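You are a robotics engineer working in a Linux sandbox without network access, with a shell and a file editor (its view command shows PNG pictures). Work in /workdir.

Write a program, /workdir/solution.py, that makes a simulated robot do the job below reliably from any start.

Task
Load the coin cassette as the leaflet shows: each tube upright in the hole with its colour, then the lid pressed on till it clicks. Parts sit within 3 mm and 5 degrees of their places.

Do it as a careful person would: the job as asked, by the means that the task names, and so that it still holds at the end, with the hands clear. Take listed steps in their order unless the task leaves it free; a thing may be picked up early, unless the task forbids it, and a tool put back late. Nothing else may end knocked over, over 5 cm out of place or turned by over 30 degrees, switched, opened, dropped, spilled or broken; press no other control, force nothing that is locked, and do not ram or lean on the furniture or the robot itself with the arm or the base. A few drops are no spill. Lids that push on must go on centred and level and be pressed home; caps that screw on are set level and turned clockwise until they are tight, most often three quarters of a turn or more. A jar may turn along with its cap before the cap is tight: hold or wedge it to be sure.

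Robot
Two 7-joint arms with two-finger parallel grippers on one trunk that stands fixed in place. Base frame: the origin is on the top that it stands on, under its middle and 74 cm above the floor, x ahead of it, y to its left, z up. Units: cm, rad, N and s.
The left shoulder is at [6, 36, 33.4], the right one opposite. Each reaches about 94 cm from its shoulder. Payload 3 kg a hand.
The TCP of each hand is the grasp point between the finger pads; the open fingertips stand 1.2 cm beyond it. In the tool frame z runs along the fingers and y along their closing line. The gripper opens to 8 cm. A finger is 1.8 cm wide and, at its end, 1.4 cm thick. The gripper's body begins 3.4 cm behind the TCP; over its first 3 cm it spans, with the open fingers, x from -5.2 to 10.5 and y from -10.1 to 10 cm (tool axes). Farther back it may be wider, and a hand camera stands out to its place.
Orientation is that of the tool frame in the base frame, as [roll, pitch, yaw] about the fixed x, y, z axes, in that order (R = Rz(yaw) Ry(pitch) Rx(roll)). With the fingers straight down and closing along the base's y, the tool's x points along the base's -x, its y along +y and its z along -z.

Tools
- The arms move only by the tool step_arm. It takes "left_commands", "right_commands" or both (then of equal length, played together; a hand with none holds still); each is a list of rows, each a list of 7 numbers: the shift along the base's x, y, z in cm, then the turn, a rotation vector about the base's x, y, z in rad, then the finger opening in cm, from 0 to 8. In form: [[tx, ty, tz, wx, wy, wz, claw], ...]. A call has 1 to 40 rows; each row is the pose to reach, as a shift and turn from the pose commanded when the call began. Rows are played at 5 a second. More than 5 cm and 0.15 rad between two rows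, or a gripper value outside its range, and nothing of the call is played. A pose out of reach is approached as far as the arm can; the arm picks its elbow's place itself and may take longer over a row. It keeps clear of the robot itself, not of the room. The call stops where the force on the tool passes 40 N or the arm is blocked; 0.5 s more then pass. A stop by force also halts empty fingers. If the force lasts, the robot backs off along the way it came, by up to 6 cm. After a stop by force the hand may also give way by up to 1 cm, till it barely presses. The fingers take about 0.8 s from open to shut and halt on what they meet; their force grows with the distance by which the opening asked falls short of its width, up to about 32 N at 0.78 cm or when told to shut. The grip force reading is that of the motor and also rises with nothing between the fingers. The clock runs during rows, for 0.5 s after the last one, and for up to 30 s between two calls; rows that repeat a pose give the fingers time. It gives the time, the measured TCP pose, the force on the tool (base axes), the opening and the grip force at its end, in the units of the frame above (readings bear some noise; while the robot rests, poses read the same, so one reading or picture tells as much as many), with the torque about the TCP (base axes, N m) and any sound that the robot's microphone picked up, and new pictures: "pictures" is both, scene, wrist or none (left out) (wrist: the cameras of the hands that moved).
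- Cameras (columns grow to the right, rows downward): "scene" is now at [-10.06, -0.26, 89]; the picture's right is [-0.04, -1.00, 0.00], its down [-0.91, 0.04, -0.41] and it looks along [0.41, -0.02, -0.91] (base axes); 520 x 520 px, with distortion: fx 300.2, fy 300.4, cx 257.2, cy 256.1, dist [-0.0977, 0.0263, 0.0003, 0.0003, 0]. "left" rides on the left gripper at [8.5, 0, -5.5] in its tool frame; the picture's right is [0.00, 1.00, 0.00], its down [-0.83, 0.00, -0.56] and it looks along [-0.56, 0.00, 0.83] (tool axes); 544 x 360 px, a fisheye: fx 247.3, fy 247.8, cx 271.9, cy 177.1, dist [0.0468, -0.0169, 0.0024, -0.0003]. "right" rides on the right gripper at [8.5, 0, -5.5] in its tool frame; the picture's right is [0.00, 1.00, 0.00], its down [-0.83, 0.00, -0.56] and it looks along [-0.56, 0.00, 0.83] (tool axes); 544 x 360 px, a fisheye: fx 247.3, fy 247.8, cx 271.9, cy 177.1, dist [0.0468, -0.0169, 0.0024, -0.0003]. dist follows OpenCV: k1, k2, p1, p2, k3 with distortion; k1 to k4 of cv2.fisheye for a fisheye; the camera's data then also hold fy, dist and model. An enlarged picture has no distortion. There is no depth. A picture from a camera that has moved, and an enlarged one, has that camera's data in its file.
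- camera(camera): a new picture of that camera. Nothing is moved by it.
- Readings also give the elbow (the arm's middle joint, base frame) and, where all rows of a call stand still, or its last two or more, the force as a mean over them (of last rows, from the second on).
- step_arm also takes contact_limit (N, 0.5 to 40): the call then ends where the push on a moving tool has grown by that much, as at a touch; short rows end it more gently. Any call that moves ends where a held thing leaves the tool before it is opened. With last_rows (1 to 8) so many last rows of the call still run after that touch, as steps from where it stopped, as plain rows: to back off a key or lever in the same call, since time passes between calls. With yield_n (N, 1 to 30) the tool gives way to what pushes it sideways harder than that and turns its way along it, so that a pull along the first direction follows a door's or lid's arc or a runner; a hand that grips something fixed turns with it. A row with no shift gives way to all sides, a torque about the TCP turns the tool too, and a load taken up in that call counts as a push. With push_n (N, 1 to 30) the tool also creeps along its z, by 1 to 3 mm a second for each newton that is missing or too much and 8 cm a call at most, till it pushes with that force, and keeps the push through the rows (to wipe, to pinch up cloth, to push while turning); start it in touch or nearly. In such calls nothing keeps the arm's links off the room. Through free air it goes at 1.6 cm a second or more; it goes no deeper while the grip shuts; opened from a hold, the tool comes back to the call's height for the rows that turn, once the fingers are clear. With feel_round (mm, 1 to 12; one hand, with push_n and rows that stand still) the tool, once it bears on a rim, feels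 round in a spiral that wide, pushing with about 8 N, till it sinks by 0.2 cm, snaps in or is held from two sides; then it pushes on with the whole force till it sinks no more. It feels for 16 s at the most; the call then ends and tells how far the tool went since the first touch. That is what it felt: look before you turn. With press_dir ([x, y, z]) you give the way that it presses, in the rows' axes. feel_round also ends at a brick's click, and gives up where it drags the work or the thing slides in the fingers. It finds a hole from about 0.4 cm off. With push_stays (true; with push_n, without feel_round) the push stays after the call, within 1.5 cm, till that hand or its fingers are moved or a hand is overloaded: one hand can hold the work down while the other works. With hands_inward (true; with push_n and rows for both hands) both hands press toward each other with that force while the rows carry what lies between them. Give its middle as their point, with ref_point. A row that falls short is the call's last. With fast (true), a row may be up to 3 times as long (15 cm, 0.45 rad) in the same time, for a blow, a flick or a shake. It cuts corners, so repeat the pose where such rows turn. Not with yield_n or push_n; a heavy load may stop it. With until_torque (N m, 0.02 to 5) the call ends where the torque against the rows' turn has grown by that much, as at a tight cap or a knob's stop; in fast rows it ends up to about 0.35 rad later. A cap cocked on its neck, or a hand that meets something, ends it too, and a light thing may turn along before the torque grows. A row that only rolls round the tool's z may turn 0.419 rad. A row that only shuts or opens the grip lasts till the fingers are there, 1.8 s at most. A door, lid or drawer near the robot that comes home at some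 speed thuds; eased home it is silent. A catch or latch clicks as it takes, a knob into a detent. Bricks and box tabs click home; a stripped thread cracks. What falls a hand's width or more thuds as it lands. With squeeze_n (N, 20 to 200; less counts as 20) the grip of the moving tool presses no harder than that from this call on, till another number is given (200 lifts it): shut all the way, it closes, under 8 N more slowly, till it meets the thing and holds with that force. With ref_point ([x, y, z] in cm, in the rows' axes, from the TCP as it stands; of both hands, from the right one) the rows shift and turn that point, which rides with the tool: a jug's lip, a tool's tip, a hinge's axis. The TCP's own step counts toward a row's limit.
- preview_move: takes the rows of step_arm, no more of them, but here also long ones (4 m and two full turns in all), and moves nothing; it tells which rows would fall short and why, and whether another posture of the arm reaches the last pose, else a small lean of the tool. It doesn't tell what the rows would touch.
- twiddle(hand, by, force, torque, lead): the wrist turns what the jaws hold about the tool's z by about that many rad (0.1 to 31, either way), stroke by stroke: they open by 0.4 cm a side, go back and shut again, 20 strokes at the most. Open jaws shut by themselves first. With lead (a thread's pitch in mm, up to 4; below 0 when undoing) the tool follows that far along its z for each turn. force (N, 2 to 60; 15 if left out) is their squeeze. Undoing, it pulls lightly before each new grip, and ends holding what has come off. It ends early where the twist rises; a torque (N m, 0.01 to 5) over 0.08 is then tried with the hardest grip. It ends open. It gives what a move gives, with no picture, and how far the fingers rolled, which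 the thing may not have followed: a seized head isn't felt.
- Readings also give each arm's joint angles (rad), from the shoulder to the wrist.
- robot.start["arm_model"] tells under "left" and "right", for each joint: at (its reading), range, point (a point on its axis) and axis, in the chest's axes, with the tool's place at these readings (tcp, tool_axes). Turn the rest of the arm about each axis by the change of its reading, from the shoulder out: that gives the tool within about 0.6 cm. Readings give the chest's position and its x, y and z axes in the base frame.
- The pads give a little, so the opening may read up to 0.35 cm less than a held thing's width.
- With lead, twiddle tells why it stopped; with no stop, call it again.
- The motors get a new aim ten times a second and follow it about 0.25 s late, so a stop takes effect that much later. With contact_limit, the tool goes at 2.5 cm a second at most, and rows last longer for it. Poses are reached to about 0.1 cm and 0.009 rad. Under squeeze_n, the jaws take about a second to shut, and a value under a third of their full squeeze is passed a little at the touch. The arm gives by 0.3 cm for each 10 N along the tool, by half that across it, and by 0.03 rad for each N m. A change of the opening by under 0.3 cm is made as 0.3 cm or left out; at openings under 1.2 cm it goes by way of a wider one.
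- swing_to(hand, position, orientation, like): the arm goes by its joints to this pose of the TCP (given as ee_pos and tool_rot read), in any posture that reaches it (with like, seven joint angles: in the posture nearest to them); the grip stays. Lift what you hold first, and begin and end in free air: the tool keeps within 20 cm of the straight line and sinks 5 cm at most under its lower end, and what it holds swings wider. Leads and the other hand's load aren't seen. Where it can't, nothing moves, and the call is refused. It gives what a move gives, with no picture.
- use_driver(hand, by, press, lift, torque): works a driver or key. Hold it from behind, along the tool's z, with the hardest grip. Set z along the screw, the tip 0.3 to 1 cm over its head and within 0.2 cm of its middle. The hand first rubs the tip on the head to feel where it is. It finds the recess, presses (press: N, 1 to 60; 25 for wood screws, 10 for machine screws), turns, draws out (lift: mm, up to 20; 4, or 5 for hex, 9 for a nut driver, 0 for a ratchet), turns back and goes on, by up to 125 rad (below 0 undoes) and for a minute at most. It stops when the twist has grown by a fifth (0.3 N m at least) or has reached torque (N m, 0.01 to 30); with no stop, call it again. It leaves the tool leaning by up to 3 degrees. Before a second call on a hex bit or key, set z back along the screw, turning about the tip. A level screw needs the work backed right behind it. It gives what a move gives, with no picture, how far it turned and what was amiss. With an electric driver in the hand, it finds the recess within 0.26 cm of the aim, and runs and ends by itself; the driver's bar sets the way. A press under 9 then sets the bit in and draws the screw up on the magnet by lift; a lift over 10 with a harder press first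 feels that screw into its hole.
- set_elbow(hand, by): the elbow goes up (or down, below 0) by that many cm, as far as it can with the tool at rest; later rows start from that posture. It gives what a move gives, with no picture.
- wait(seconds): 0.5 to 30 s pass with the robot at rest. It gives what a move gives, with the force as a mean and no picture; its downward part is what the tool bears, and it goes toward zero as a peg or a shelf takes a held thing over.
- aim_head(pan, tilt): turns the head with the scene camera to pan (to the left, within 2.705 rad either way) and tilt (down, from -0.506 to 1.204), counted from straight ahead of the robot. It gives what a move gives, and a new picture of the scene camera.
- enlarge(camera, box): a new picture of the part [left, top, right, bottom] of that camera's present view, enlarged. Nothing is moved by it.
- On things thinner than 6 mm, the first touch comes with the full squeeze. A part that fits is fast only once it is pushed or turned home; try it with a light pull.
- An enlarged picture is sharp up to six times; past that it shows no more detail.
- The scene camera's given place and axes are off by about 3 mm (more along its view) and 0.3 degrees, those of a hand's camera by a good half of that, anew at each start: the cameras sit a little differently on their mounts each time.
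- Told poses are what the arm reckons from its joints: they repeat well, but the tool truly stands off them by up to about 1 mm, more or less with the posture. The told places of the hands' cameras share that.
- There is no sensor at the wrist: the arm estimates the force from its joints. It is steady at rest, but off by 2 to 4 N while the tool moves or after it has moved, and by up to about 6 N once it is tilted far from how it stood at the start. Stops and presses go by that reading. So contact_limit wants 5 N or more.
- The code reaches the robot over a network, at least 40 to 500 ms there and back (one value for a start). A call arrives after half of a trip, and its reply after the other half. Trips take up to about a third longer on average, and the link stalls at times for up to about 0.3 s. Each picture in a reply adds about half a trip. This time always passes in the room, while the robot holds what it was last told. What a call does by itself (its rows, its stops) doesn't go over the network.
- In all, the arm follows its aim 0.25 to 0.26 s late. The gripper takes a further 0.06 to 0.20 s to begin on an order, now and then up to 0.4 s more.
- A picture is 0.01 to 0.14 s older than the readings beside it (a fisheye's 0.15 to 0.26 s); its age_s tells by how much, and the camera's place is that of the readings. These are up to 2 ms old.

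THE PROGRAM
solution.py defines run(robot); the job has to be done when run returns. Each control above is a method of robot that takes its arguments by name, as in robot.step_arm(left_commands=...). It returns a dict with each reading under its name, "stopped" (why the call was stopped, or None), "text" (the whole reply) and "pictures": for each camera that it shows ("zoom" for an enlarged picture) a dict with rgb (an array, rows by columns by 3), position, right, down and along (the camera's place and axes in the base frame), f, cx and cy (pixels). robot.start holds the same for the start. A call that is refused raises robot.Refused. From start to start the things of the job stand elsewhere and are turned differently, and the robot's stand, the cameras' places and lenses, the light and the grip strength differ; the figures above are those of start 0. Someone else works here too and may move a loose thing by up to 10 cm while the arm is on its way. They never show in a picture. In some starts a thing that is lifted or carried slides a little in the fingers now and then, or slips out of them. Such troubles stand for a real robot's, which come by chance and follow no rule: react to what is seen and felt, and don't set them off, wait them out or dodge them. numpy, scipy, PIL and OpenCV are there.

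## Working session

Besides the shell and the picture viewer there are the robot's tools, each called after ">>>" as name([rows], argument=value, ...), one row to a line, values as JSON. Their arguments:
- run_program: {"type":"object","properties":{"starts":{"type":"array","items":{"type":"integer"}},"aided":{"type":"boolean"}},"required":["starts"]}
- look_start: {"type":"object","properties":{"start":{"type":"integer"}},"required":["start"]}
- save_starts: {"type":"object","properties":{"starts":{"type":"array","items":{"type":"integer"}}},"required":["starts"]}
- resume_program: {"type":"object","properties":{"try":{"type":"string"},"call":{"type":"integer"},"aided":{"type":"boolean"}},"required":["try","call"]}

Start 0 reads:
t: 0.0
left_ee_pos: [48.23, 41.86, 35.26]
left_tool_rot: [3.141, 0.0, -3.141]
left_force: [0.0, 0.0, 0.0]
left_torque: [-0.01, 0.01, 0.0]
left_width: 8.0
left_grip_force: 0.1
left_joint angles: [-0.119, -0.384, -0.017, 2.419, -0.007, 1.105, -0.133]
left_elbow: [1.8, 35.61, 65.79]
right_ee_pos: [69.43, -35.99, 24.09]
right_tool_rot: [3.141, 0.0, 3.141]
right_force: [0.1, 0.0, 0.1]
right_torque: [0.01, 0.03, -0.01]
right_width: 8.0
right_grip_force: 0.1
right_joint angles: [0.012, 0.349, -0.012, 1.84, 0.005, 0.953, -0.003]
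right_elbow: [24.51, -35.9, 60.31]
chest position: [-0.01, 0.0, 33.4]
chest axes: [[1.0, 0.0, 0.0], [0.0, 1.0, 0.0], [0.0, 0.0, 1.0]]
head pan, tilt: [-0.044, 1.15]
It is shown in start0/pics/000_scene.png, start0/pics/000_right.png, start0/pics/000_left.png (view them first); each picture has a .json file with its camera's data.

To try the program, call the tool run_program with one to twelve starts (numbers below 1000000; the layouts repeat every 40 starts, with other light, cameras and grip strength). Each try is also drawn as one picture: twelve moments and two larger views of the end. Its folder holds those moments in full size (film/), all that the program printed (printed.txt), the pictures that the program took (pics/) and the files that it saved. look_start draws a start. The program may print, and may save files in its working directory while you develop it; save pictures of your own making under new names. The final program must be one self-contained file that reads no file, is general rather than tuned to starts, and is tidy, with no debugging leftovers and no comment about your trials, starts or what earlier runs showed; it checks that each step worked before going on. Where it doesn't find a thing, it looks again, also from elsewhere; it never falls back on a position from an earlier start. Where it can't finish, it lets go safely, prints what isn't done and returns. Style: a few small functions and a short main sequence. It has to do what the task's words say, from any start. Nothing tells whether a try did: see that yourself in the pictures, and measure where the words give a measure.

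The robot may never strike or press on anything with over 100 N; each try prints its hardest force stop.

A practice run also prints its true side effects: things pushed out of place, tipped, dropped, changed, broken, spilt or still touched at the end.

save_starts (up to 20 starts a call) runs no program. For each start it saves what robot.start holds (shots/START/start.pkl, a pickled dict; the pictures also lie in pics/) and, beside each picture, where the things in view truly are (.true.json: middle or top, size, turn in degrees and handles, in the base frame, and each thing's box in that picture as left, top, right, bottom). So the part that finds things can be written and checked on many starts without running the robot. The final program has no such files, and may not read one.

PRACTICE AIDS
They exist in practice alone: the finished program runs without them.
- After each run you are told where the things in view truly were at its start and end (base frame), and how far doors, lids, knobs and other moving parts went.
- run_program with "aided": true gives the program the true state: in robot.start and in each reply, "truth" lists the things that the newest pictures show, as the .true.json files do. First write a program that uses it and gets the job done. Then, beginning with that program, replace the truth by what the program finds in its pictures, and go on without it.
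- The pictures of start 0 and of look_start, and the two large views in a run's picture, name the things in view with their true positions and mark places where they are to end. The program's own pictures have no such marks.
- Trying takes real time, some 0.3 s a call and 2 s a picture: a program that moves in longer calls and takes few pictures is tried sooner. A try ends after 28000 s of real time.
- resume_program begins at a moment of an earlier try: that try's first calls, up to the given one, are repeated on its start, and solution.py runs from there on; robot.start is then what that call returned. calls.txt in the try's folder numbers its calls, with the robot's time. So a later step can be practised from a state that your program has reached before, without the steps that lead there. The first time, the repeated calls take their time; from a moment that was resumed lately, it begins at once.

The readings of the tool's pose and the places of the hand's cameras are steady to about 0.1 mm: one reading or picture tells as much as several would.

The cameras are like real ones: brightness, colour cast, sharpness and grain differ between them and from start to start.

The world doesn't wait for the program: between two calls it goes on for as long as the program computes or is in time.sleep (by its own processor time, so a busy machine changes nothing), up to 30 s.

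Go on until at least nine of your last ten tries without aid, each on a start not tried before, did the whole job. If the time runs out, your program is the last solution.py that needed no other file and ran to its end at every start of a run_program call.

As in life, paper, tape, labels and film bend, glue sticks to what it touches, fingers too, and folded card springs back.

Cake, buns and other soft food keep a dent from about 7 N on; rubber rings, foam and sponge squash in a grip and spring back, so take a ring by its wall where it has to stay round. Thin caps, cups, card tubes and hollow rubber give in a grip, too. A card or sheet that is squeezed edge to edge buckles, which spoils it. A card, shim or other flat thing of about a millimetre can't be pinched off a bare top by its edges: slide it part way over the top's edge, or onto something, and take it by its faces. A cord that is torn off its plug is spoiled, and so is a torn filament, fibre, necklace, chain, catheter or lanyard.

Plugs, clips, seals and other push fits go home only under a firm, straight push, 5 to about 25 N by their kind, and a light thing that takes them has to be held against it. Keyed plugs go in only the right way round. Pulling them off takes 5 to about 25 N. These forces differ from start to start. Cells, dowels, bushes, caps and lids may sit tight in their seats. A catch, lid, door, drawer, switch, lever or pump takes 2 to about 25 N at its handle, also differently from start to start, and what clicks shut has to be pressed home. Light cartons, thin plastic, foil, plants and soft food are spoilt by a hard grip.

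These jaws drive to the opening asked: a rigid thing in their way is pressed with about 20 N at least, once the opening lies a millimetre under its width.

```bash
cd /workdir; ls -laR . | head -50; cat start0/pics/*.json
```

```text
.:
total 16
drwxr-xr-x  4 agent agent 4096 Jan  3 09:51 .
drwxr-xr-x 22 root  root  4096 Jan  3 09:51 ..
drwxr-xr-x  2 agent agent 4096 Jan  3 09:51 pics
drwxr-xr-x  3 agent agent 4096 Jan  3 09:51 start0

./pics:
total 8
drwxr-xr-x 2 agent agent 4096 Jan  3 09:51 .
drwxr-xr-x 4 agent agent 4096 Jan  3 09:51 ..

./start0:
total 12
drwxr-xr-x 3 agent agent 4096 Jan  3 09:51 .
drwxr-xr-x 4 agent agent 4096 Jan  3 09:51 ..
drwxr-xr-x 2 agent agent 4096 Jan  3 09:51 pics

./start0/pics:
total 796
drwxr-xr-x 2 agent agent   4096 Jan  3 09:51 .
drwxr-xr-x 3 agent agent   4096 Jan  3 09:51 ..
-rw-r--r-- 1 agent agent    270 Jan  1  1970 000_left.json
-rw-r--r-- 1 agent agent 231099 Jan  1  1970 000_left.png
-rw-r--r-- 1 agent agent    271 Jan  1  1970 000_right.json
-rw-r--r-- 1 agent agent 229990 Jan  1  1970 000_right.png
-rw-r--r-- 1 agent agent    273 Jan  1  1970 000_scene.json
-rw-r--r-- 1 agent agent 323670 Jan  1  1970 000_scene.png
{"position": [39.87, 41.79, 40.64], "right": [0.0004, 1.0, -0.0002], "down": [0.8263, -0.0002, 0.5632], "along": [0.5632, -0.0004, -0.8263], "f": 247.3, "cx": 271.9, "cy": 177.1, "fy": 247.8, "dist": [0.0468, -0.0169, 0.0024, -0.0003], "model": "fisheye", "age_s": 0.24}{"position": [60.85, -35.98, 29.48], "right": [0.0006, 1.0, 0.0002], "down": [0.8267, -0.0007, 0.5626], "along": [0.5626, -0.0002, -0.8267], "f": 247.3, "cx": 271.9, "cy": 177.1, "fy": 247.8, "dist": [0.0468, -0.0169, 0.0024, -0.0003], "model": "fisheye", "age_s": 0.213}{"position": [-10.06, -0.26, 89.0], "right": [-0.043, -0.9991, 0.0], "down":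 [-0.9123, 0.0393, -0.4076], "along": [0.4073, -0.0175, -0.9131], "f": 300.2, "cx": 257.2, "cy": 256.1, "fy": 300.4, "dist": [-0.0977, 0.0263, 0.0003, 0.0003, 0], "model": "radial", "age_s": 0.022}
```

View /workdir/start0/pics/000_scene.png

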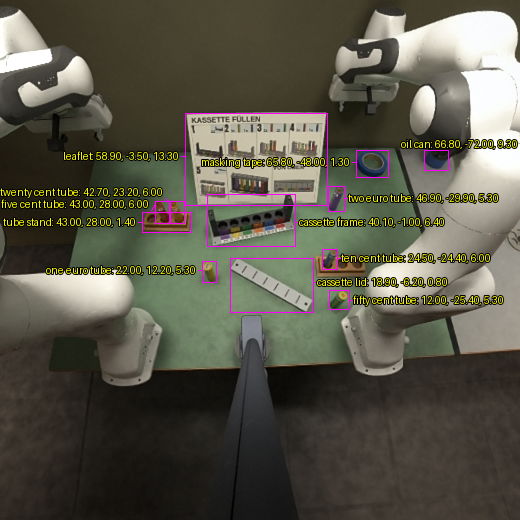

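View /workdir/start0/pics/000_right.png

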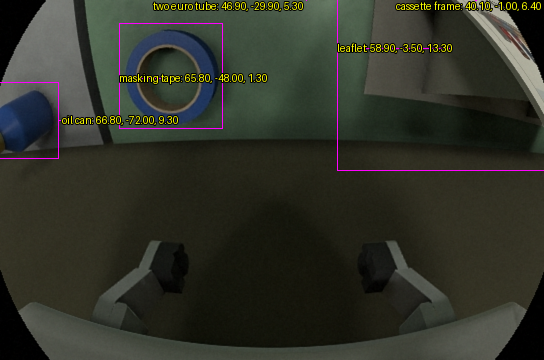

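View /workdir/start0/pics/000_left.png

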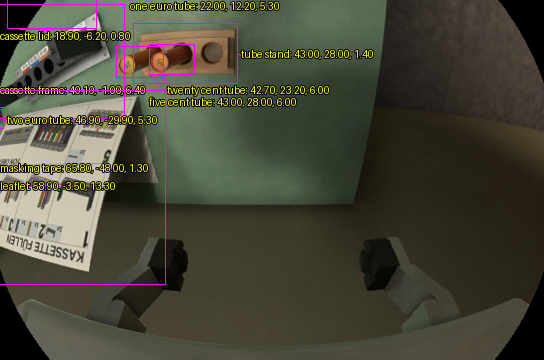

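>>> save_starts(starts=[0,1,2,3,4,5,6,7,8,9,10,11,12,13,14,15,16,17,18,19])

```text
shots/0: start.pkl, pics/000_scene.true.json, pics/000_right.true.json, pics/000_left.true.json
shots/1: start.pkl, pics/000_scene.true.json, pics/000_right.true.json, pics/000_left.true.json
shots/2: start.pkl, pics/000_scene.true.json, pics/000_right.true.json, pics/000_left.true.json
shots/3: start.pkl, pics/000_scene.true.json, pics/000_right.true.json, pics/000_left.true.json
shots/4: start.pkl, pics/000_scene.true.json, pics/000_right.true.json, pics/000_left.true.json
shots/5: start.pkl, pics/000_scene.true.json, pics/000_right.true.json, pics/000_left.true.json
shots/6: start.pkl, pics/000_scene.true.json, pics/000_right.true.json, pics/000_left.true.json
shots/7: start.pkl, pics/000_scene.true.json, pics/000_right.true.json, pics/000_left.true.json
shots/8: start.pkl, pics/000_scene.true.json, pics/000_right.true.json, pics/000_left.true.json
shots/9: start.pkl, pics/000_scene.true.json, pics/000_right.true.json, pics/000_left.true.json
shots/10: start.pkl, pics/000_scene.true.json, pics/000_right.true.json, pics/000_left.true.json
shots/11: start.pkl, pics/000_scene.true.json, pics/000_right.true.json, pics/000_left.true.json
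shots/12: start.pkl, pics/000_scene.true.json, pics/000_right.true.json, pics/000_left.true.json
shots/13: start.pkl, pics/000_scene.true.json, pics/000_right.true.json, pics/000_left.true.json
shots/14: start.pkl, pics/000_scene.true.json, pics/000_right.true.json, pics/000_left.true.json
shots/15: start.pkl, pics/000_scene.true.json, pics/000_right.true.json, pics/000_left.true.json
shots/16: start.pkl, pics/000_scene.true.json, pics/000_right.true.json, pics/000_left.true.json
shots/17: start.pkl, pics/000_scene.true.json, pics/000_right.true.json, pics/000_left.true.json
shots/18: start.pkl, pics/000_scene.true.json, pics/000_right.true.json, pics/000_left.true.json
shots/19: start.pkl, pics/000_scene.true.json, pics/000_right.true.json, pics/000_left.true.json
```

>>> look_start(start=1)

```text
t: 0.0
left_ee_pos: [56.51, 24.78, 33.06]
left_tool_rot: [3.141, 0.0, 3.141]
left_force: [0.0, 0.1, 0.0]
left_torque: [-0.01, 0.0, 0.0]
left_width: 8.0
left_grip_force: 0.1
left_joint angles: [0.138, -0.086, 0.08, 2.175, 0.007, 1.052, 0.213]
left_elbow: [11.29, 34.59, 65.6]
right_ee_pos: [46.06, -26.61, 34.05]
right_tool_rot: [-3.142, 0.002, -3.14]
right_force: [0.0, -0.1, 0.0]
right_torque: [0.01, -0.01, 0.0]
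right_width: 8.0
right_grip_force: 0.1
right_joint angles: [0.093, -0.426, 0.127, 2.485, 0.059, 1.079, 0.18]
right_elbow: [0.3, -35.5, 65.62]
chest position: [-0.0, -0.01, 33.39]
chest axes: [[1.0, 0.0004, 0.0], [-0.0004, 1.0, 0.0], [0.0, 0.0, 1.0]]
head pan, tilt: [-0.243, 1.143]
pictures: runs/002_start1/pics/000_scene.png, runs/002_start1/pics/000_right.png, runs/002_start1/pics/000_left.png
```

```bash
cd /workdir; ls shots/0 shots/0/pics; cat shots/0/pics/000_scene.true.json; echo; python3 -c "
import pickle
d=pickle.load(open('shots/0/start.pkl','rb'))
for k,v in d.items():
    if k=='pictures':
        for c,p in v.items(): print(c,{a:(b if a!='rgb' else b.shape) for a,b in p.items()})
    else: print(k,v)
"; nproc; free -g; python3 -c "import cv2,scipy,numpy,sys;print(cv2.__version__,scipy.__version__,numpy.__version__,sys.version)"; pip list 2>/dev/null
```

```text
shots/0:
pics
start.pkl

shots/0/pics:
000_left.json
000_left.png
000_left.true.json
000_right.json
000_right.png
000_right.true.json
000_scene.json
000_scene.png
000_scene.true.json
{"time_s": 0.0, "things": [{"name": "cassette frame", "centre": [40.1, -1.0, 6.4], "size": [28.0, 8.8, 12.8], "yaw": -79.0, "tilt": 0, "foot_top_z": [0.0, 12.9], "box": [207, 194, 295, 246]}, {"name": "two euro tube", "centre": [46.9, -29.9, 5.3], "size": [2.9, 2.9, 10.5], "yaw": 19.0, "tilt": 0, "foot_top_z": [0.0, 10.5], "box": [328, 186, 344, 211]}, {"name": "one euro tube", "centre": [22.0, 12.2, 5.3], "size": [2.7, 2.7, 10.5], "yaw": 63.0, "tilt": 0, "foot_top_z": [0.0, 10.5], "box": [202, 261, 216, 282]}, {"name": "fifty cent tube", "centre": [12.0, -25.4, 5.3], "size": [2.8, 2.8, 10.5], "yaw": 38.0, "tilt": 0, "foot_top_z": [0.0, 10.5], "box": [329, 290, 349, 309]}, {"name": "twenty cent tube", "centre": [42.7, 23.2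, 6.0], "size": [2.6, 2.6, 10.5], "yaw": -66.0, "tilt": 0, "foot_top_z": [0.7, 11.2], "box": [169, 201, 184, 223]}, {"name": "ten cent tube", "centre": [24.5, -24.4, 6.0], "size": [2.3, 2.3, 10.5], "yaw": -101.0, "tilt": 0, "foot_top_z": [0.7, 11.2], "box": [322, 249, 337, 269]}, {"name": "five cent tube", "centre": [43.0, 28.0, 6.0], "size": [2.5, 2.5, 10.5], "yaw": -77.0, "tilt": 0, "foot_top_z": [0.7, 11.2], "box": [155, 201, 170, 223]}, {"name": "cassette lid", "centre": [18.9, -6.2, 0.8], "size": [26.8, 4.2, 1.6], "yaw": -123.0, "tilt": 0, "foot_top_z": [0.0, 1.6], "box": [230, 258, 313, 312]}, {"name": "masking tape", "centre": [65.8, -48.0, 1.3], "size": [11.2, 11.2, 2.5], "yaw": -90.0, "tilt": 0, "foot_top_z": [0.0, 2.5], "box": [356, 150, 388, 177]}, {"name": "tube stand", "centre": [43.0, 28.0, 1.4], "size": [16.0, 7.2, 2.7], "yaw": -94.0, "tilt": 0, "foot_top_z": [0.0, 2.7], "box": [142, 212, 191, 232]}, {"name": "leaflet", "centre": [58.9, -3.5, 13.3], "size": [42.0, 19.3, 26.5], "yaw": -91.0, "tilt": 0, "foot_top_z": [0.0, 26.5], "box": [185, 113, 327, 205]}, {"name": "oil can", "centre": [66.8, -72.0, 9.3], "size": [18.6, 7.8, 18.6], "yaw": -70.0, "tilt": 0, "foot_top_z": [0.0, 18.6], "handles": [[69.9, -80.6, 6.0]], "box": [424, 150, 448, 170]}]}
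stopped None
text t: 0.0
left_ee_pos: [48.23, 41.86, 35.26]
left_tool_rot: [3.141, 0.0, -3.141]
left_force: [0.0, 0.0, 0.0]
left_torque: [-0.01, 0.01, 0.0]
left_width: 8.0
left_grip_force: 0.1
left_joint angles: [-0.119, -0.384, -0.017, 2.419, -0.007, 1.105, -0.133]
left_elbow: [1.8, 35.61, 65.79]
right_ee_pos: [69.43, -35.99, 24.09]
right_tool_rot: [3.141, 0.0, 3.141]
right_force: [0.1, 0.0, 0.1]
right_torque: [0.01, 0.03, -0.01]
right_width: 8.0
right_grip_force: 0.1
right_joint angles: [0.012, 0.349, -0.012, 1.84, 0.005, 0.953, -0.003]
right_elbow: [24.51, -35.9, 60.31]
chest position: [-0.01, 0.0, 33.4]
chest axes: [[1.0, 0.0, 0.0], [0.0, 1.0, 0.0], [0.0, 0.0, 1.0]]
head pan, tilt: [-0.044, 1.15]
t 0.0
left_ee_pos [48.23, 41.86, 35.26]
left_tool_rot [3.141, 0.0, -3.141]
left_force [0.0, 0.0, 0.0]
left_torque [-0.01, 0.01, 0.0]
left_width 8.0
left_grip_force 0.1
left_joint angles [-0.119, -0.384, -0.017, 2.419, -0.007, 1.105, -0.133]
left_elbow [1.8, 35.61, 65.79]
right_ee_pos [69.43, -35.99, 24.09]
right_tool_rot [3.141, 0.0, 3.141]
right_force [0.1, 0.0, 0.1]
right_torque [0.01, 0.03, -0.01]
right_width 8.0
right_grip_force 0.1
right_joint angles [0.012, 0.349, -0.012, 1.84, 0.005, 0.953, -0.003]
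right_elbow [24.51, -35.9, 60.31]
chest position [-0.01, 0.0, 33.4]
chest axes [[1.0, 0.0, 0.0], [0.0, 1.0, 0.0], [0.0, 0.0, 1.0]]
head pan, tilt [-0.044, 1.15]
scene {'position': array([-10.06,  -0.26,  89.  ]), 'right': array([-0.043 , -0.9991,  0.    ]), 'down': array([-0.9123,  0.0393, -0.4076]), 'along': array([ 0.4073, -0.0175, -0.9131]), 'f': 300.2, 'cx': 257.2, 'cy': 256.1, 'fy': 300.4, 'dist': array([-0.0977,  0.0263,  0.0003,  0.0003,  0.    ]), 'model': 'radial', 'age_s': 0.022, 'rgb': (520, 520, 3)}
right {'position': array([ 60.85, -35.98,  29.48]), 'right': array([6.e-04, 1.e+00, 2.e-04]), 'down': array([ 8.267e-01, -7.000e-04,  5.626e-01]), 'along': array([ 5.626e-01, -2.000e-04, -8.267e-01]), 'f': 247.3, 'cx': 271.9, 'cy': 177.1, 'fy': 247.8, 'dist': array([ 0.0468, -0.0169,  0.0024, -0.0003]), 'model': 'fisheye', 'age_s': 0.213, 'rgb': (360, 544, 3)}
left {'position': array([39.87, 41.79, 40.64]), 'right': array([ 4.e-04,  1.e+00, -2.e-04]), 'down': array([ 8.263e-01, -2.000e-04,  5.632e-01]), 'along': array([ 5.632e-01, -4.000e-04, -8.263e-01]), 'f': 247.3, 'cx': 271.9, 'cy': 177.1, 'fy': 247.8, 'dist': array([ 0.0468, -0.0169,  0.0024, -0.0003]), 'model': 'fisheye', 'age_s': 0.24, 'rgb': (360, 544, 3)}
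arm_model {'left': {'at': [-0.11938, -0.38415, -0.01728, 2.41972, -0.00681, 1.10532, -0.13212], 'range': [[-2.86234, 2.86234], [-1.72788, 1.72788], [-2.86234, 2.86234], [0.10472, 3.03687], [-2.86234, 2.86234], [-0.57596, 3.12414], [-3.64774, 2.07694]], 'point': [[6.0, 36.0, 0.0], [6.0, 36.0, 0.0], [-5.76, 34.59, 29.3], [1.82, 35.64, 32.39], [39.5, 40.71, 22.55], [39.5, 40.71, 22.55], [48.23, 41.87, 11.85]], 'axis': [[0.0, 0.0, -1.0], [-0.1191, 0.9929, 0.0], [0.3721, 0.0446, -0.9271], [-0.135, 0.9908, -0.0065], [-0.8861, -0.1178, 0.4483], [-0.132, 0.9913, -0.0004], [-0.0006, 0.0003, 1.0]], 'slides': [False, False, False, False, False, False, False], 'tcp': [48.24, 41.87, 1.85], 'tool_axes': [[-1.0, -0.0002, -0.0006], [-0.0002, 1.0, -0.0003], [0.0006, -0.0003, -1.0]]}, 'right': {'at': [0.01204, 0.34872, -0.01274, 1.83923, 0.00559, 0.95365, -0.00349], 'range': [[-2.86234, 2.86234], [-1.72788, 1.72788], [-2.86234, 2.86234], [0.10472, 3.03687], [-2.86234, 2.86234], [-0.57596, 3.12414], [-3.64774, 2.07694]], 'point': [[6.0, -36.0, 0.0], [6.0, -36.0, 0.0], [16.8, -35.87, 29.7], [24.55, -35.88, 26.88], [60.64, -35.95, 11.39], [60.64, -35.95, 11.39], [69.44, -35.98, 0.69]], 'axis': [[0.0, 0.0, 1.0], [-0.012, 0.9999, 0.0], [0.3417, 0.0041, 0.9398], [0.0, 1.0, -0.0043], [0.8155, -0.0025, -0.5787], [0.0033, 1.0, 0.0002], [0.0, 0.0002, -1.0]], 'slides': [False, False, False, False, False, False, False], 'tcp': [69.44, -35.97, -9.31], 'tool_axes': [[-1.0, -0.0002, 0.0], [-0.0002, 1.0, 0.0002], [0.0, 0.0002, -1.0]]}}
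2
               total        used        free      shared  buff/cache   available
Mem:               3           0           3           0           0           3
Swap:              0           0           0
4.12.0 1.16.1 2.3.5 3.13.15 (main, Aug  5 2026, 12:25:43) [GCC 15.3.0]
```

View /workdir/runs/002_start1/pics/000_scene.png

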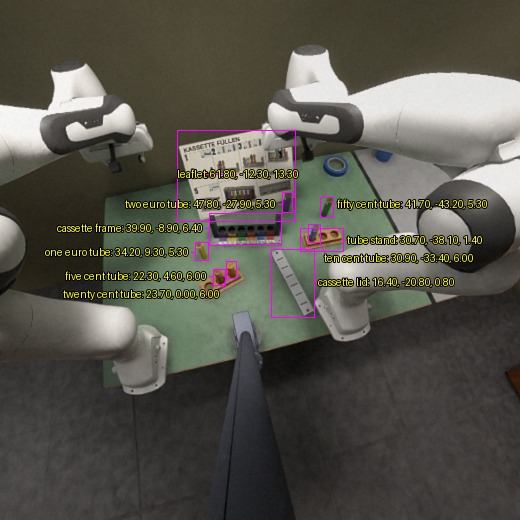

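>>> save_starts(starts=[20,21,22,23,24,25,26,27,28,29])

```text
shots/20: start.pkl, pics/000_scene.true.json, pics/000_right.true.json, pics/000_left.true.json
shots/21: start.pkl, pics/000_scene.true.json, pics/000_right.true.json, pics/000_left.true.json
shots/22: start.pkl, pics/000_scene.true.json, pics/000_right.true.json, pics/000_left.true.json
shots/23: start.pkl, pics/000_scene.true.json, pics/000_right.true.json, pics/000_left.true.json
shots/24: start.pkl, pics/000_scene.true.json, pics/000_right.true.json, pics/000_left.true.json
shots/25: start.pkl, pics/000_scene.true.json, pics/000_right.true.json, pics/000_left.true.json
shots/26: start.pkl, pics/000_scene.true.json, pics/000_right.true.json, pics/000_left.true.json
shots/27: start.pkl, pics/000_scene.true.json, pics/000_right.true.json, pics/000_left.true.json
shots/28: start.pkl, pics/000_scene.true.json, pics/000_right.true.json, pics/000_left.true.json
shots/29: start.pkl, pics/000_scene.true.json, pics/000_right.true.json, pics/000_left.true.json
```

```bash
cd /workdir; mkdir -p v; cat > mont.py <<'E'
import cv2,numpy as np,json,pickle
ims=[]
for s in range(30):
    d=pickle.load(open(f'shots/{s}/start.pkl','rb'))
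    im=d['pictures']['scene']['rgb'][60:400,60:460,::-1].copy()
    cv2.putText(im,str(s),(5,20),0,0.7,(0,255,255),2)
    ims.append(im)
    t=json.load(open(f'shots/{s}/pics/000_scene.true.json'))
    print(s, d['head pan, tilt'], d['pictures']['scene']['position'], d['left_ee_pos'],d['right_ee_pos'], d['chest position'])
    print('    ', '; '.join(f"{x['name'].replace(' tube','').replace('cassette ','')} {x['centre']} {x['yaw']:.0f}" for x in t['things']))
for k in range(3):
    L=ims[k*12:(k+1)*12]
    while len(L)<12: L.append(ims[0]*0)
    cv2.imwrite(f'v/m{k}.png',np.vstack([np.hstack(L[i*4:i*4+4]) for i in range(3)]))
E
python3 mont.py
```

```text
0 [-0.044, 1.15] [-10.06  -0.26  89.  ] [48.23, 41.86, 35.26] [69.43, -35.99, 24.09] [-0.01, 0.0, 33.4]
     frame [40.1, -1.0, 6.4] -79; two euro [46.9, -29.9, 5.3] 19; one euro [22.0, 12.2, 5.3] 63; fifty cent [12.0, -25.4, 5.3] 38; twenty cent [42.7, 23.2, 6.0] -66; ten cent [24.5, -24.4, 6.0] -101; five cent [43.0, 28.0, 6.0] -77; lid [18.9, -6.2, 0.8] -123; masking tape [65.8, -48.0, 1.3] -90; tube stand [43.0, 28.0, 1.4] -94; leaflet [58.9, -3.5, 13.3] -91; oil can [66.8, -72.0, 9.3] -70
1 [-0.243, 1.143] [-10.17  -1.45  89.05] [56.51, 24.78, 33.06] [46.06, -26.61, 34.05] [-0.0, -0.01, 33.39]
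     frame [39.9, -8.9, 6.4] -102; two euro [47.8, -27.9, 5.3] -10; one euro [34.2, 9.3, 5.3] 70; fifty cent [41.7, -43.2, 5.3] -6; twenty cent [23.7, 0.0, 6.0] -45; ten cent [30.9, -33.4, 6.0] -101; five cent [22.3, 4.6, 6.0] -56; lid [16.4, -20.8, 0.8] -169; leaflet [61.8, -12.3, 13.3] -88; tube stand [30.7, -38.1, 1.4] -92
2 [-0.099, 1.068] [-9.51 -0.65 89.52] [47.06, 47.89, 31.1] [54.91, -3.54, 33.45] [0.0, 0.01, 33.38]
     frame [37.3, 2.4, 6.4] -83; two euro [51.7, -30.9, 5.3] -78; one euro [22.9, 8.7, 5.3] -49; fifty cent [43.3, -17.0, 5.3] -174; twenty cent [39.7, 24.2, 6.0] -46; ten cent [35.4, -19.8, 6.0] -109; five cent [38.4, 28.9, 6.0] -57; lid [17.5, -11.9, 0.8] -95; leaflet [59.4, -0.2, 13.3] -87; tube stand [38.4, 28.9, 1.4] -74; tube stand [34.6, -24.5, 1.4] -100
3 [-0.272, 1.124] [-10.08  -1.65  89.16] [55.39, 41.0, 35.91] [55.71, -5.23, 35.71] [-0.0, -0.01, 33.41]
     frame [34.0, -6.7, 6.4] -102; two euro [23.6, -37.9, 5.3] 164; one euro [20.2, 13.1, 5.3] -174; fifty cent [28.4, -49.1, 5.3] -142; twenty cent [30.6, 14.9, 6.0] -64; ten cent [37.7, -31.1, 6.0] -128; five cent [30.7, 19.7, 6.0] -75; lid [21.2, -19.7, 0.8] -84; leaflet [58.9, 7.1, 13.3] -84
4 [-0.175, 1.155] [-10.16  -1.03  88.97] [53.61, 32.03, 26.9] [54.11, -9.99, 32.79] [0.01, -0.01, 33.42]
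     frame [32.1, -8.8, 6.4] -95; two euro [42.5, -8.8, 5.3] 118; one euro [51.3, 12.7, 1.4] -122; fifty cent [42.4, -32.4, 5.3] 103; twenty cent [40.8, 16.7, 6.0] -92; ten cent [30.6, -35.8, 6.0] -91; five cent [43.2, 20.9, 6.0] -103; lid [13.1, -4.0, 0.8] -77; leaflet [59.2, -13.6, 13.3] -89; tube stand [43.2, 20.9, 1.4] -120
5 [-0.246, 1.114] [-9.97 -1.52 89.23] [49.88, 25.42, 31.94] [46.81, -12.68, 33.41] [-0.0, -0.0, 33.42]
     frame [25.2, -14.5, 6.4] 68; two euro [1.1, -16.0, 5.3] -53; one euro [28.1, 17.2, 5.3] 91; fifty cent [33.0, -33.3, 5.3] 180; twenty cent [10.8, 6.9, 6.0] -71; ten cent [22.4, -34.2, 6.0] -99; five cent [11.6, 11.7, 6.0] -82; lid [10.3, -13.0, 0.8] -82; leaflet [47.5, -19.4, 13.3] -88
6 [-0.26, 1.112] [-9.98 -1.6  89.24] [46.55, 28.76, 31.53] [53.1, -5.48, 35.9] [0.01, 0.01, 33.38]
     frame [45.0, 0.9, 6.4] -90; two euro [22.0, -36.0, 5.3] -65; one euro [16.2, 1.2, 5.3] -172; twenty cent [33.6, 16.1, 6.0] -64; ten cent [45.0, -28.0, 6.0] -91; five cent [33.7, 20.9, 6.0] -75; lid [27.2, -6.6, 0.8] -70; leaflet [61.9, -9.9, 13.3] -90; tube stand [33.7, 20.9, 1.4] -92; tube stand [45.7, -32.7, 1.4] -82
7 [-0.18, 1.051] [-9.46 -1.18 89.63] [61.91, 14.84, 28.32] [54.33, -30.13, 36.16] [0.0, -0.01, 33.42]
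     frame [23.9, -17.6, 6.4] 174; two euro [19.4, -32.9, 5.3] 74; one euro [41.1, -5.3, 5.3] -164; fifty cent [41.9, -38.3, 5.3] -111; twenty cent [35.8, 12.1, 6.0] -58; ten cent [31.9, -35.3, 6.0] -104; five cent [35.5, 16.8, 6.0] -69; lid [24.0, 11.6, 0.8] 101; leaflet [56.3, -14.8, 13.3] -91; tube stand [35.5, 16.8, 1.4] -86; tube stand [31.5, -40.1, 1.4] -95
8 [-0.325, 1.19] [-10.64  -1.81  88.77] [53.42, 16.81, 29.03] [51.07, -20.42, 31.45] [0.01, 0.0, 33.41]
     frame [34.9, -8.7, 6.4] -105; two euro [20.7, -30.8, 5.3] -123; one euro [39.4, 15.2, 5.3] 61; fifty cent [28.9, -49.5, 5.3] -149; twenty cent [14.2, -0.1, 6.0] -102; ten cent [41.4, -30.2, 6.0] -111; five cent [17.2, 3.6, 6.0] -113; lid [7.5, -15.7, 0.8] 173; leaflet [57.2, -10.0, 13.3] -90; tube stand [40.4, -34.9, 1.4] -102
9 [-0.019, 1.148] [-10.03  -0.12  89.02] [49.02, 41.35, 28.54] [54.16, -0.09, 28.23] [-0.01, -0.0, 33.4]
     frame [40.9, -0.9, 6.4] -94; two euro [17.8, -27.9, 5.3] -166; one euro [24.7, 30.7, 5.3] -176; fifty cent [26.0, -23.8, 5.3] 61; twenty cent [36.6, 20.9, 6.0] -96; ten cent [43.5, -23.1, 6.0] -122; five cent [39.3, 24.8, 6.0] -107; lid [18.2, 2.8, 0.8] -46; leaflet [61.3, -8.8, 13.3] -88; tube stand [39.3, 24.8, 1.4] -124; tube stand [41.6, -27.6, 1.4] -113
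10 [-0.112, 1.126] [-9.9  -0.68 89.16] [45.34, 32.82, 30.15] [48.42, -3.4, 26.72] [-0.01, 0.0, 33.4]
     frame [24.9, -6.5, 6.4] -92; two euro [36.4, -11.8, 5.3] -3; one euro [27.3, 16.9, 5.3] -165; fifty cent [5.2, -14.6, 5.3] 72; twenty cent [36.3, 18.2, 6.0] -55; ten cent [30.9, -28.7, 6.0] -108; five cent [35.7, 23.0, 6.0] -66; lid [14.8, -4.1, 0.8] -94; leaflet [51.9, -11.8, 13.3] -92; tube stand [35.7, 23.0, 1.4] -83; tube stand [30.2, -33.5, 1.4] -99
11 [0.052, 1.103] [-9.73  0.33 89.29] [47.44, 42.56, 28.94] [61.64, -0.73, 32.66] [-0.02, 0.0, 33.39]
     frame [41.2, 0.2, 6.4] -100; two euro [28.9, -14.5, 5.3] 96; one euro [27.8, 17.9, 5.3] 168; fifty cent [48.1, -22.1, 5.3] -92; twenty cent [36.1, 25.4, 6.0] -65; ten cent [38.1, -26.0, 6.0] -85; five cent [36.4, 30.2, 6.0] -76; lid [19.0, -17.3, 0.8] -95; leaflet [62.1, -1.3, 13.3] -93; tube stand [36.4, 30.2, 1.4] -93
12 [0.162, 1.154] [-10.14   0.95  88.99] [41.97, 55.31, 37.23] [58.76, 3.17, 28.14] [-0.01, -0.0, 33.4]
     frame [37.3, 10.2, 6.4] -85; two euro [28.4, -4.3, 5.3] 6; one euro [19.3, 23.8, 5.3] -35; fifty cent [47.6, -16.4, 5.3] 24; twenty cent [40.4, 34.9, 6.0] -54; ten cent [34.2, -16.3, 6.0] -70; five cent [39.7, 39.7, 6.0] -65; lid [14.4, 4.7, 0.8] -102; leaflet [55.7, 8.3, 13.3] -89; tube stand [39.7, 39.7, 1.4] -82; tube stand [36.6, -20.5, 1.4] -61
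13 [-0.047, 1.129] [-9.9  -0.28 89.13] [48.72, 46.28, 34.65] [48.46, -1.93, 32.57] [-0.01, 0.01, 33.4]
     frame [41.2, -1.4, 6.4] -95; two euro [43.8, -30.1, 1.4] 118; one euro [19.4, 21.8, 5.3] 164; fifty cent [10.2, -24.0, 5.3] -122; twenty cent [39.1, 24.7, 6.0] -76; ten cent [31.0, -26.2, 6.0] -72; five cent [40.3, 29.4, 6.0] -87; lid [20.5, -9.9, 0.8] -9; leaflet [60.3, -6.6, 13.3] -94; tube stand [40.3, 29.4, 1.4] -104
14 [0.272, 1.166] [-10.38   1.57  88.91] [42.76, 51.81, 35.34] [56.54, 10.95, 29.81] [0.0, 0.0, 33.41]
     frame [37.1, 9.6, 6.4] -97; two euro [26.6, -21.3, 1.4] 87; one euro [37.7, 48.5, 5.3] -116; fifty cent [13.0, -2.0, 5.3] 46; twenty cent [34.4, 31.5, 6.0] -59; ten cent [38.8, -12.3, 6.0] -103; five cent [34.1, 36.3, 6.0] -70; lid [15.3, 15.9, 0.8] 33; leaflet [62.6, 3.9, 13.3] -90; tube stand [34.1, 36.3, 1.4] -87; tube stand [38.4, -17.1, 1.4] -94
15 [-0.262, 1.141] [-10.18  -1.56  89.06] [62.83, 29.91, 27.67] [67.64, -13.63, 35.22] [-0.0, -0.01, 33.39]
     frame [38.7, -11.8, 6.4] 85; two euro [43.3, -31.1, 5.3] 115; one euro [17.0, 13.3, 5.3] -112; twenty cent [34.5, 14.9, 6.0] -96; ten cent [20.8, -32.0, 6.0] -89; five cent [37.3, 18.9, 6.0] -107; lid [17.6, -10.3, 0.8] 135; leaflet [60.3, -3.3, 13.3] -93; tube stand [37.3, 18.9, 1.4] -124
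16 [-0.339, 1.175] [-10.56  -1.91  88.86] [56.21, 27.91, 30.5] [63.32, -28.91, 30.95] [-0.02, -0.02, 33.37]
     frame [34.2, -16.7, 6.4] -88; one euro [34.7, 25.0, 5.3] 11; fifty cent [24.8, -21.0, 5.3] 34; twenty cent [36.3, 2.7, 6.0] -68; ten cent [22.1, -33.4, 6.0] -111; five cent [36.9, 7.4, 6.0] -79; lid [15.8, 1.4, 0.8] -93; leaflet [57.1, -17.6, 13.3] -92; tube stand [36.9, 7.4, 1.4] -96
17 [-0.049, 1.101] [-9.71 -0.31 89.31] [51.26, 37.67, 33.55] [53.28, -8.5, 30.66] [0.01, -0.01, 33.41]
     frame [45.5, 2.6, 6.4] 85; two euro [48.1, -36.3, 5.3] 30; one euro [22.7, 28.8, 5.3] -107; fifty cent [16.7, -28.7, 5.3] -52; twenty cent [26.0, 3.5, 6.0] -41; ten cent [35.3, -29.8, 6.0] -90; five cent [24.3, 8.0, 6.0] -52; lid [23.6, -9.2, 0.8] 1; leaflet [62.2, -10.0, 13.3] -90; tube stand [36.1, -34.5, 1.4] -81; tube stand [24.3, 8.0, 1.4] -69
18 [-0.319, 1.143] [-10.3   -1.89  89.05] [53.7, 33.42, 29.95] [54.1, -12.57, 30.55] [0.01, 0.0, 33.4]
     frame [36.9, -8.8, 6.4] 77; two euro [23.6, -17.4, 5.3] 114; one euro [38.7, 17.7, 5.3] -97; fifty cent [34.9, -50.1, 5.3] 37; twenty cent [28.8, 11.7, 6.0] -62; ten cent [28.8, -32.6, 6.0] -129; five cent [28.8, 16.5, 6.0] -73; lid [14.1, -3.9, 0.8] 90; leaflet [58.0, -7.3, 13.3] -92; tube stand [28.8, 16.5, 1.4] -90
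19 [-0.11, 1.168] [-10.21  -0.64  88.9 ] [56.33, 37.14, 26.35] [58.44, -7.19, 28.18] [-0.0, 0.01, 33.41]
     frame [25.6, -7.5, 6.4] -89; two euro [36.6, -12.4, 5.3] -97; one euro [14.0, 11.6, 5.3] -38; fifty cent [14.6, -26.9, 5.3] -68; twenty cent [34.0, 13.9, 6.0] -67; ten cent [32.6, -28.4, 6.0] -96; five cent [34.4, 18.7, 6.0] -78; lid [15.8, -8.1, 0.8] -88; leaflet [50.4, -0.9, 13.3] -90; tube stand [34.4, 18.7, 1.4] -95
20 [-0.201, 1.122] [-9.97 -1.23 89.17] [56.22, 37.2, 29.13] [60.35, -10.51, 35.58] [-0.01, -0.0, 33.41]
     frame [38.5, -7.2, 6.4] -75; two euro [26.2, -34.2, 5.3] 6; one euro [22.7, 18.2, 5.3] -95; fifty cent [38.5, -48.2, 5.3] -116; twenty cent [42.8, 13.6, 6.0] -59; ten cent [35.1, -27.5, 6.0] -85; five cent [42.6, 18.4, 6.0] -70; lid [16.7, -4.1, 0.8] 101; leaflet [60.2, -7.4, 13.3] -89; tube stand [42.6, 18.4, 1.4] -87
21 [-0.22, 1.066] [-9.62 -1.43 89.53] [51.31, 33.25, 30.91] [56.11, -22.12, 27.32] [0.0, 0.01, 33.4]
     frame [34.6, -11.2, 6.4] -87; two euro [49.7, -40.7, 5.3] -61; one euro [31.9, 12.6, 5.3] -103; fifty cent [45.3, -21.6, 5.3] 143; twenty cent [44.1, 14.1, 6.0] -35; ten cent [35.5, -34.0, 6.0] -78; five cent [42.0, 18.4, 6.0] -46; lid [14.3, -9.0, 0.8] -90; leaflet [62.4, -8.0, 13.3] -89; tube stand [42.0, 18.4, 1.4] -63; tube stand [37.2, -38.5, 1.4] -69
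22 [0.319, 1.087] [-9.93  2.01 89.4 ] [37.0, 56.09, 26.81] [59.21, 11.32, 27.5] [0.0, -0.01, 33.39]
     frame [36.7, 10.0, 6.4] -77; two euro [43.0, -20.1, 5.3] 64; one euro [28.4, 47.2, 5.3] -160; fifty cent [18.4, -2.0, 5.3] 98; twenty cent [40.8, 34.5, 6.0] -42; ten cent [31.9, -11.7, 6.0] -116; five cent [39.1, 39.0, 6.0] -53; lid [12.6, 17.2, 0.8] 60; leaflet [57.2, 9.5, 13.3] -91; tube stand [39.1, 39.0, 1.4] -70
23 [-0.136, 1.108] [-9.81 -0.85 89.26] [58.36, 33.16, 29.04] [54.03, -9.26, 35.26] [0.01, 0.0, 33.41]
     frame [38.7, -12.1, 6.4] -70; two euro [24.5, -35.6, 5.3] 23; one euro [41.4, 26.9, 5.3] 163; fifty cent [18.8, -39.0, 5.3] -85; twenty cent [25.7, 9.1, 6.0] -68; ten cent [33.7, -34.1, 6.0] -79; five cent [26.2, 13.9, 6.0] -79; lid [17.3, -10.4, 0.8] 82; leaflet [60.1, -14.8, 13.3] -87
24 [-0.072, 1.126] [-9.88 -0.43 89.15] [51.23, 26.35, 31.69] [52.11, -15.97, 33.73] [-0.0, 0.0, 33.4]
     frame [37.1, -7.3, 6.4] -92; two euro [47.2, -30.9, 5.3] 116; one euro [8.3, 11.3, 1.4] 63; fifty cent [47.5, -19.3, 5.3] 108; twenty cent [23.2, 2.2, 6.0] -57; ten cent [37.1, -26.9, 6.0] -88; five cent [22.7, 7.0, 6.0] -68; lid [15.3, -15.0, 0.8] -141; leaflet [61.5, -10.3, 13.3] -90; tube stand [38.0, -31.6, 1.4] -79
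25 [-0.284, 1.1] [-9.94 -1.77 89.32] [53.2, 41.23, 36.98] [55.12, -5.87, 33.14] [-0.0, -0.0, 33.38]
     frame [38.9, -7.2, 6.4] -77; two euro [47.5, -25.5, 5.3] 39; one euro [18.3, 26.9, 5.3] 37; fifty cent [27.9, -44.2, 1.4] 154; twenty cent [18.2, 6.6, 6.0] -101; ten cent [33.8, -26.7, 6.0] -99; five cent [21.2, 10.4, 6.0] -112; lid [21.0, -21.5, 0.8] -69; leaflet [62.2, -3.1, 13.3] -90
26 [-0.202, 1.117] [-9.93 -1.24 89.21] [47.07, 28.8, 33.36] [56.82, -17.33, 28.96] [-0.01, -0.0, 33.38]
     frame [33.9, -5.2, 6.4] 171; two euro [37.0, -31.1, 5.9] -171; one euro [15.2, 6.2, 5.3] -14; fifty cent [43.9, -39.8, 5.3] 64; twenty cent [42.0, 13.7, 6.0] -88; ten cent [39.3, -21.8, 6.0] -112; five cent [44.0, 18.0, 6.0] -99; lid [22.1, -28.9, 0.8] 78; leaflet [62.1, -14.3, 13.3] -90; tube stand [44.0, 18.0, 1.4] -116; tube stand [38.2, -26.5, 1.4] -103
27 [-0.225, 1.072] [-9.65 -1.46 89.5 ] [57.76, 28.7, 26.54] [53.75, -15.66, 29.19] [0.0, -0.01, 33.4]
     frame [30.2, -14.0, 6.4] -90; two euro [40.7, -29.5, 5.3] -101; one euro [23.6, 24.8, 5.3] 72; fifty cent [20.3, -44.7, 5.3] -7; twenty cent [40.2, 7.2, 6.0] -31; ten cent [33.0, -38.8, 6.0] -98; five cent [37.7, 11.3, 6.0] -42; lid [15.1, -10.6, 0.8] -115; leaflet [56.7, -15.6, 13.3] -92; tube stand [37.7, 11.3, 1.4] -59; tube stand [33.1, -43.6, 1.4] -89
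28 [-0.169, 1.201] [-10.49  -0.94  88.72] [58.7, 28.28, 36.71] [56.75, -29.34, 30.55] [-0.0, 0.02, 33.39]
     frame [35.9, -10.0, 6.4] -90; two euro [47.8, -10.8, 5.3] -62; one euro [28.1, -3.7, 5.3] -161; fifty cent [45.8, -36.0, 5.3] 8; twenty cent [43.4, 11.1, 6.0] -53; ten cent [33.0, -34.0, 6.0] -132; five cent [42.7, 15.8, 6.0] -64; lid [15.7, -13.9, 0.8] 92; leaflet [62.5, -10.1, 13.3] -90; tube stand [30.4, -38.0, 1.4] -123; tube stand [42.7, 15.8, 1.4] -81; masking tape [65.8, -58.0, 1.3] -90
29 [-0.351, 1.098] [-10.06  -2.17  89.33] [52.69, 19.02, 26.72] [57.32, -35.96, 26.69] [-0.0, -0.0, 33.4]
     frame [33.8, -15.0, 6.4] -74; two euro [12.3, -22.2, 5.3] 179; one euro [22.3, 2.8, 5.3] 145; fifty cent [38.7, -39.9, 5.3] -15; twenty cent [37.4, 5.3, 6.0] -58; ten cent [18.4, -35.6, 6.0] -77; five cent [37.1, 10.0, 6.0] -69; lid [19.7, -15.4, 0.8] -90; leaflet [56.3, -12.2, 13.3] -84; tube stand [37.1, 10.0, 1.4] -86; masking tape [60.8, -63.0, 1.3] -90
```

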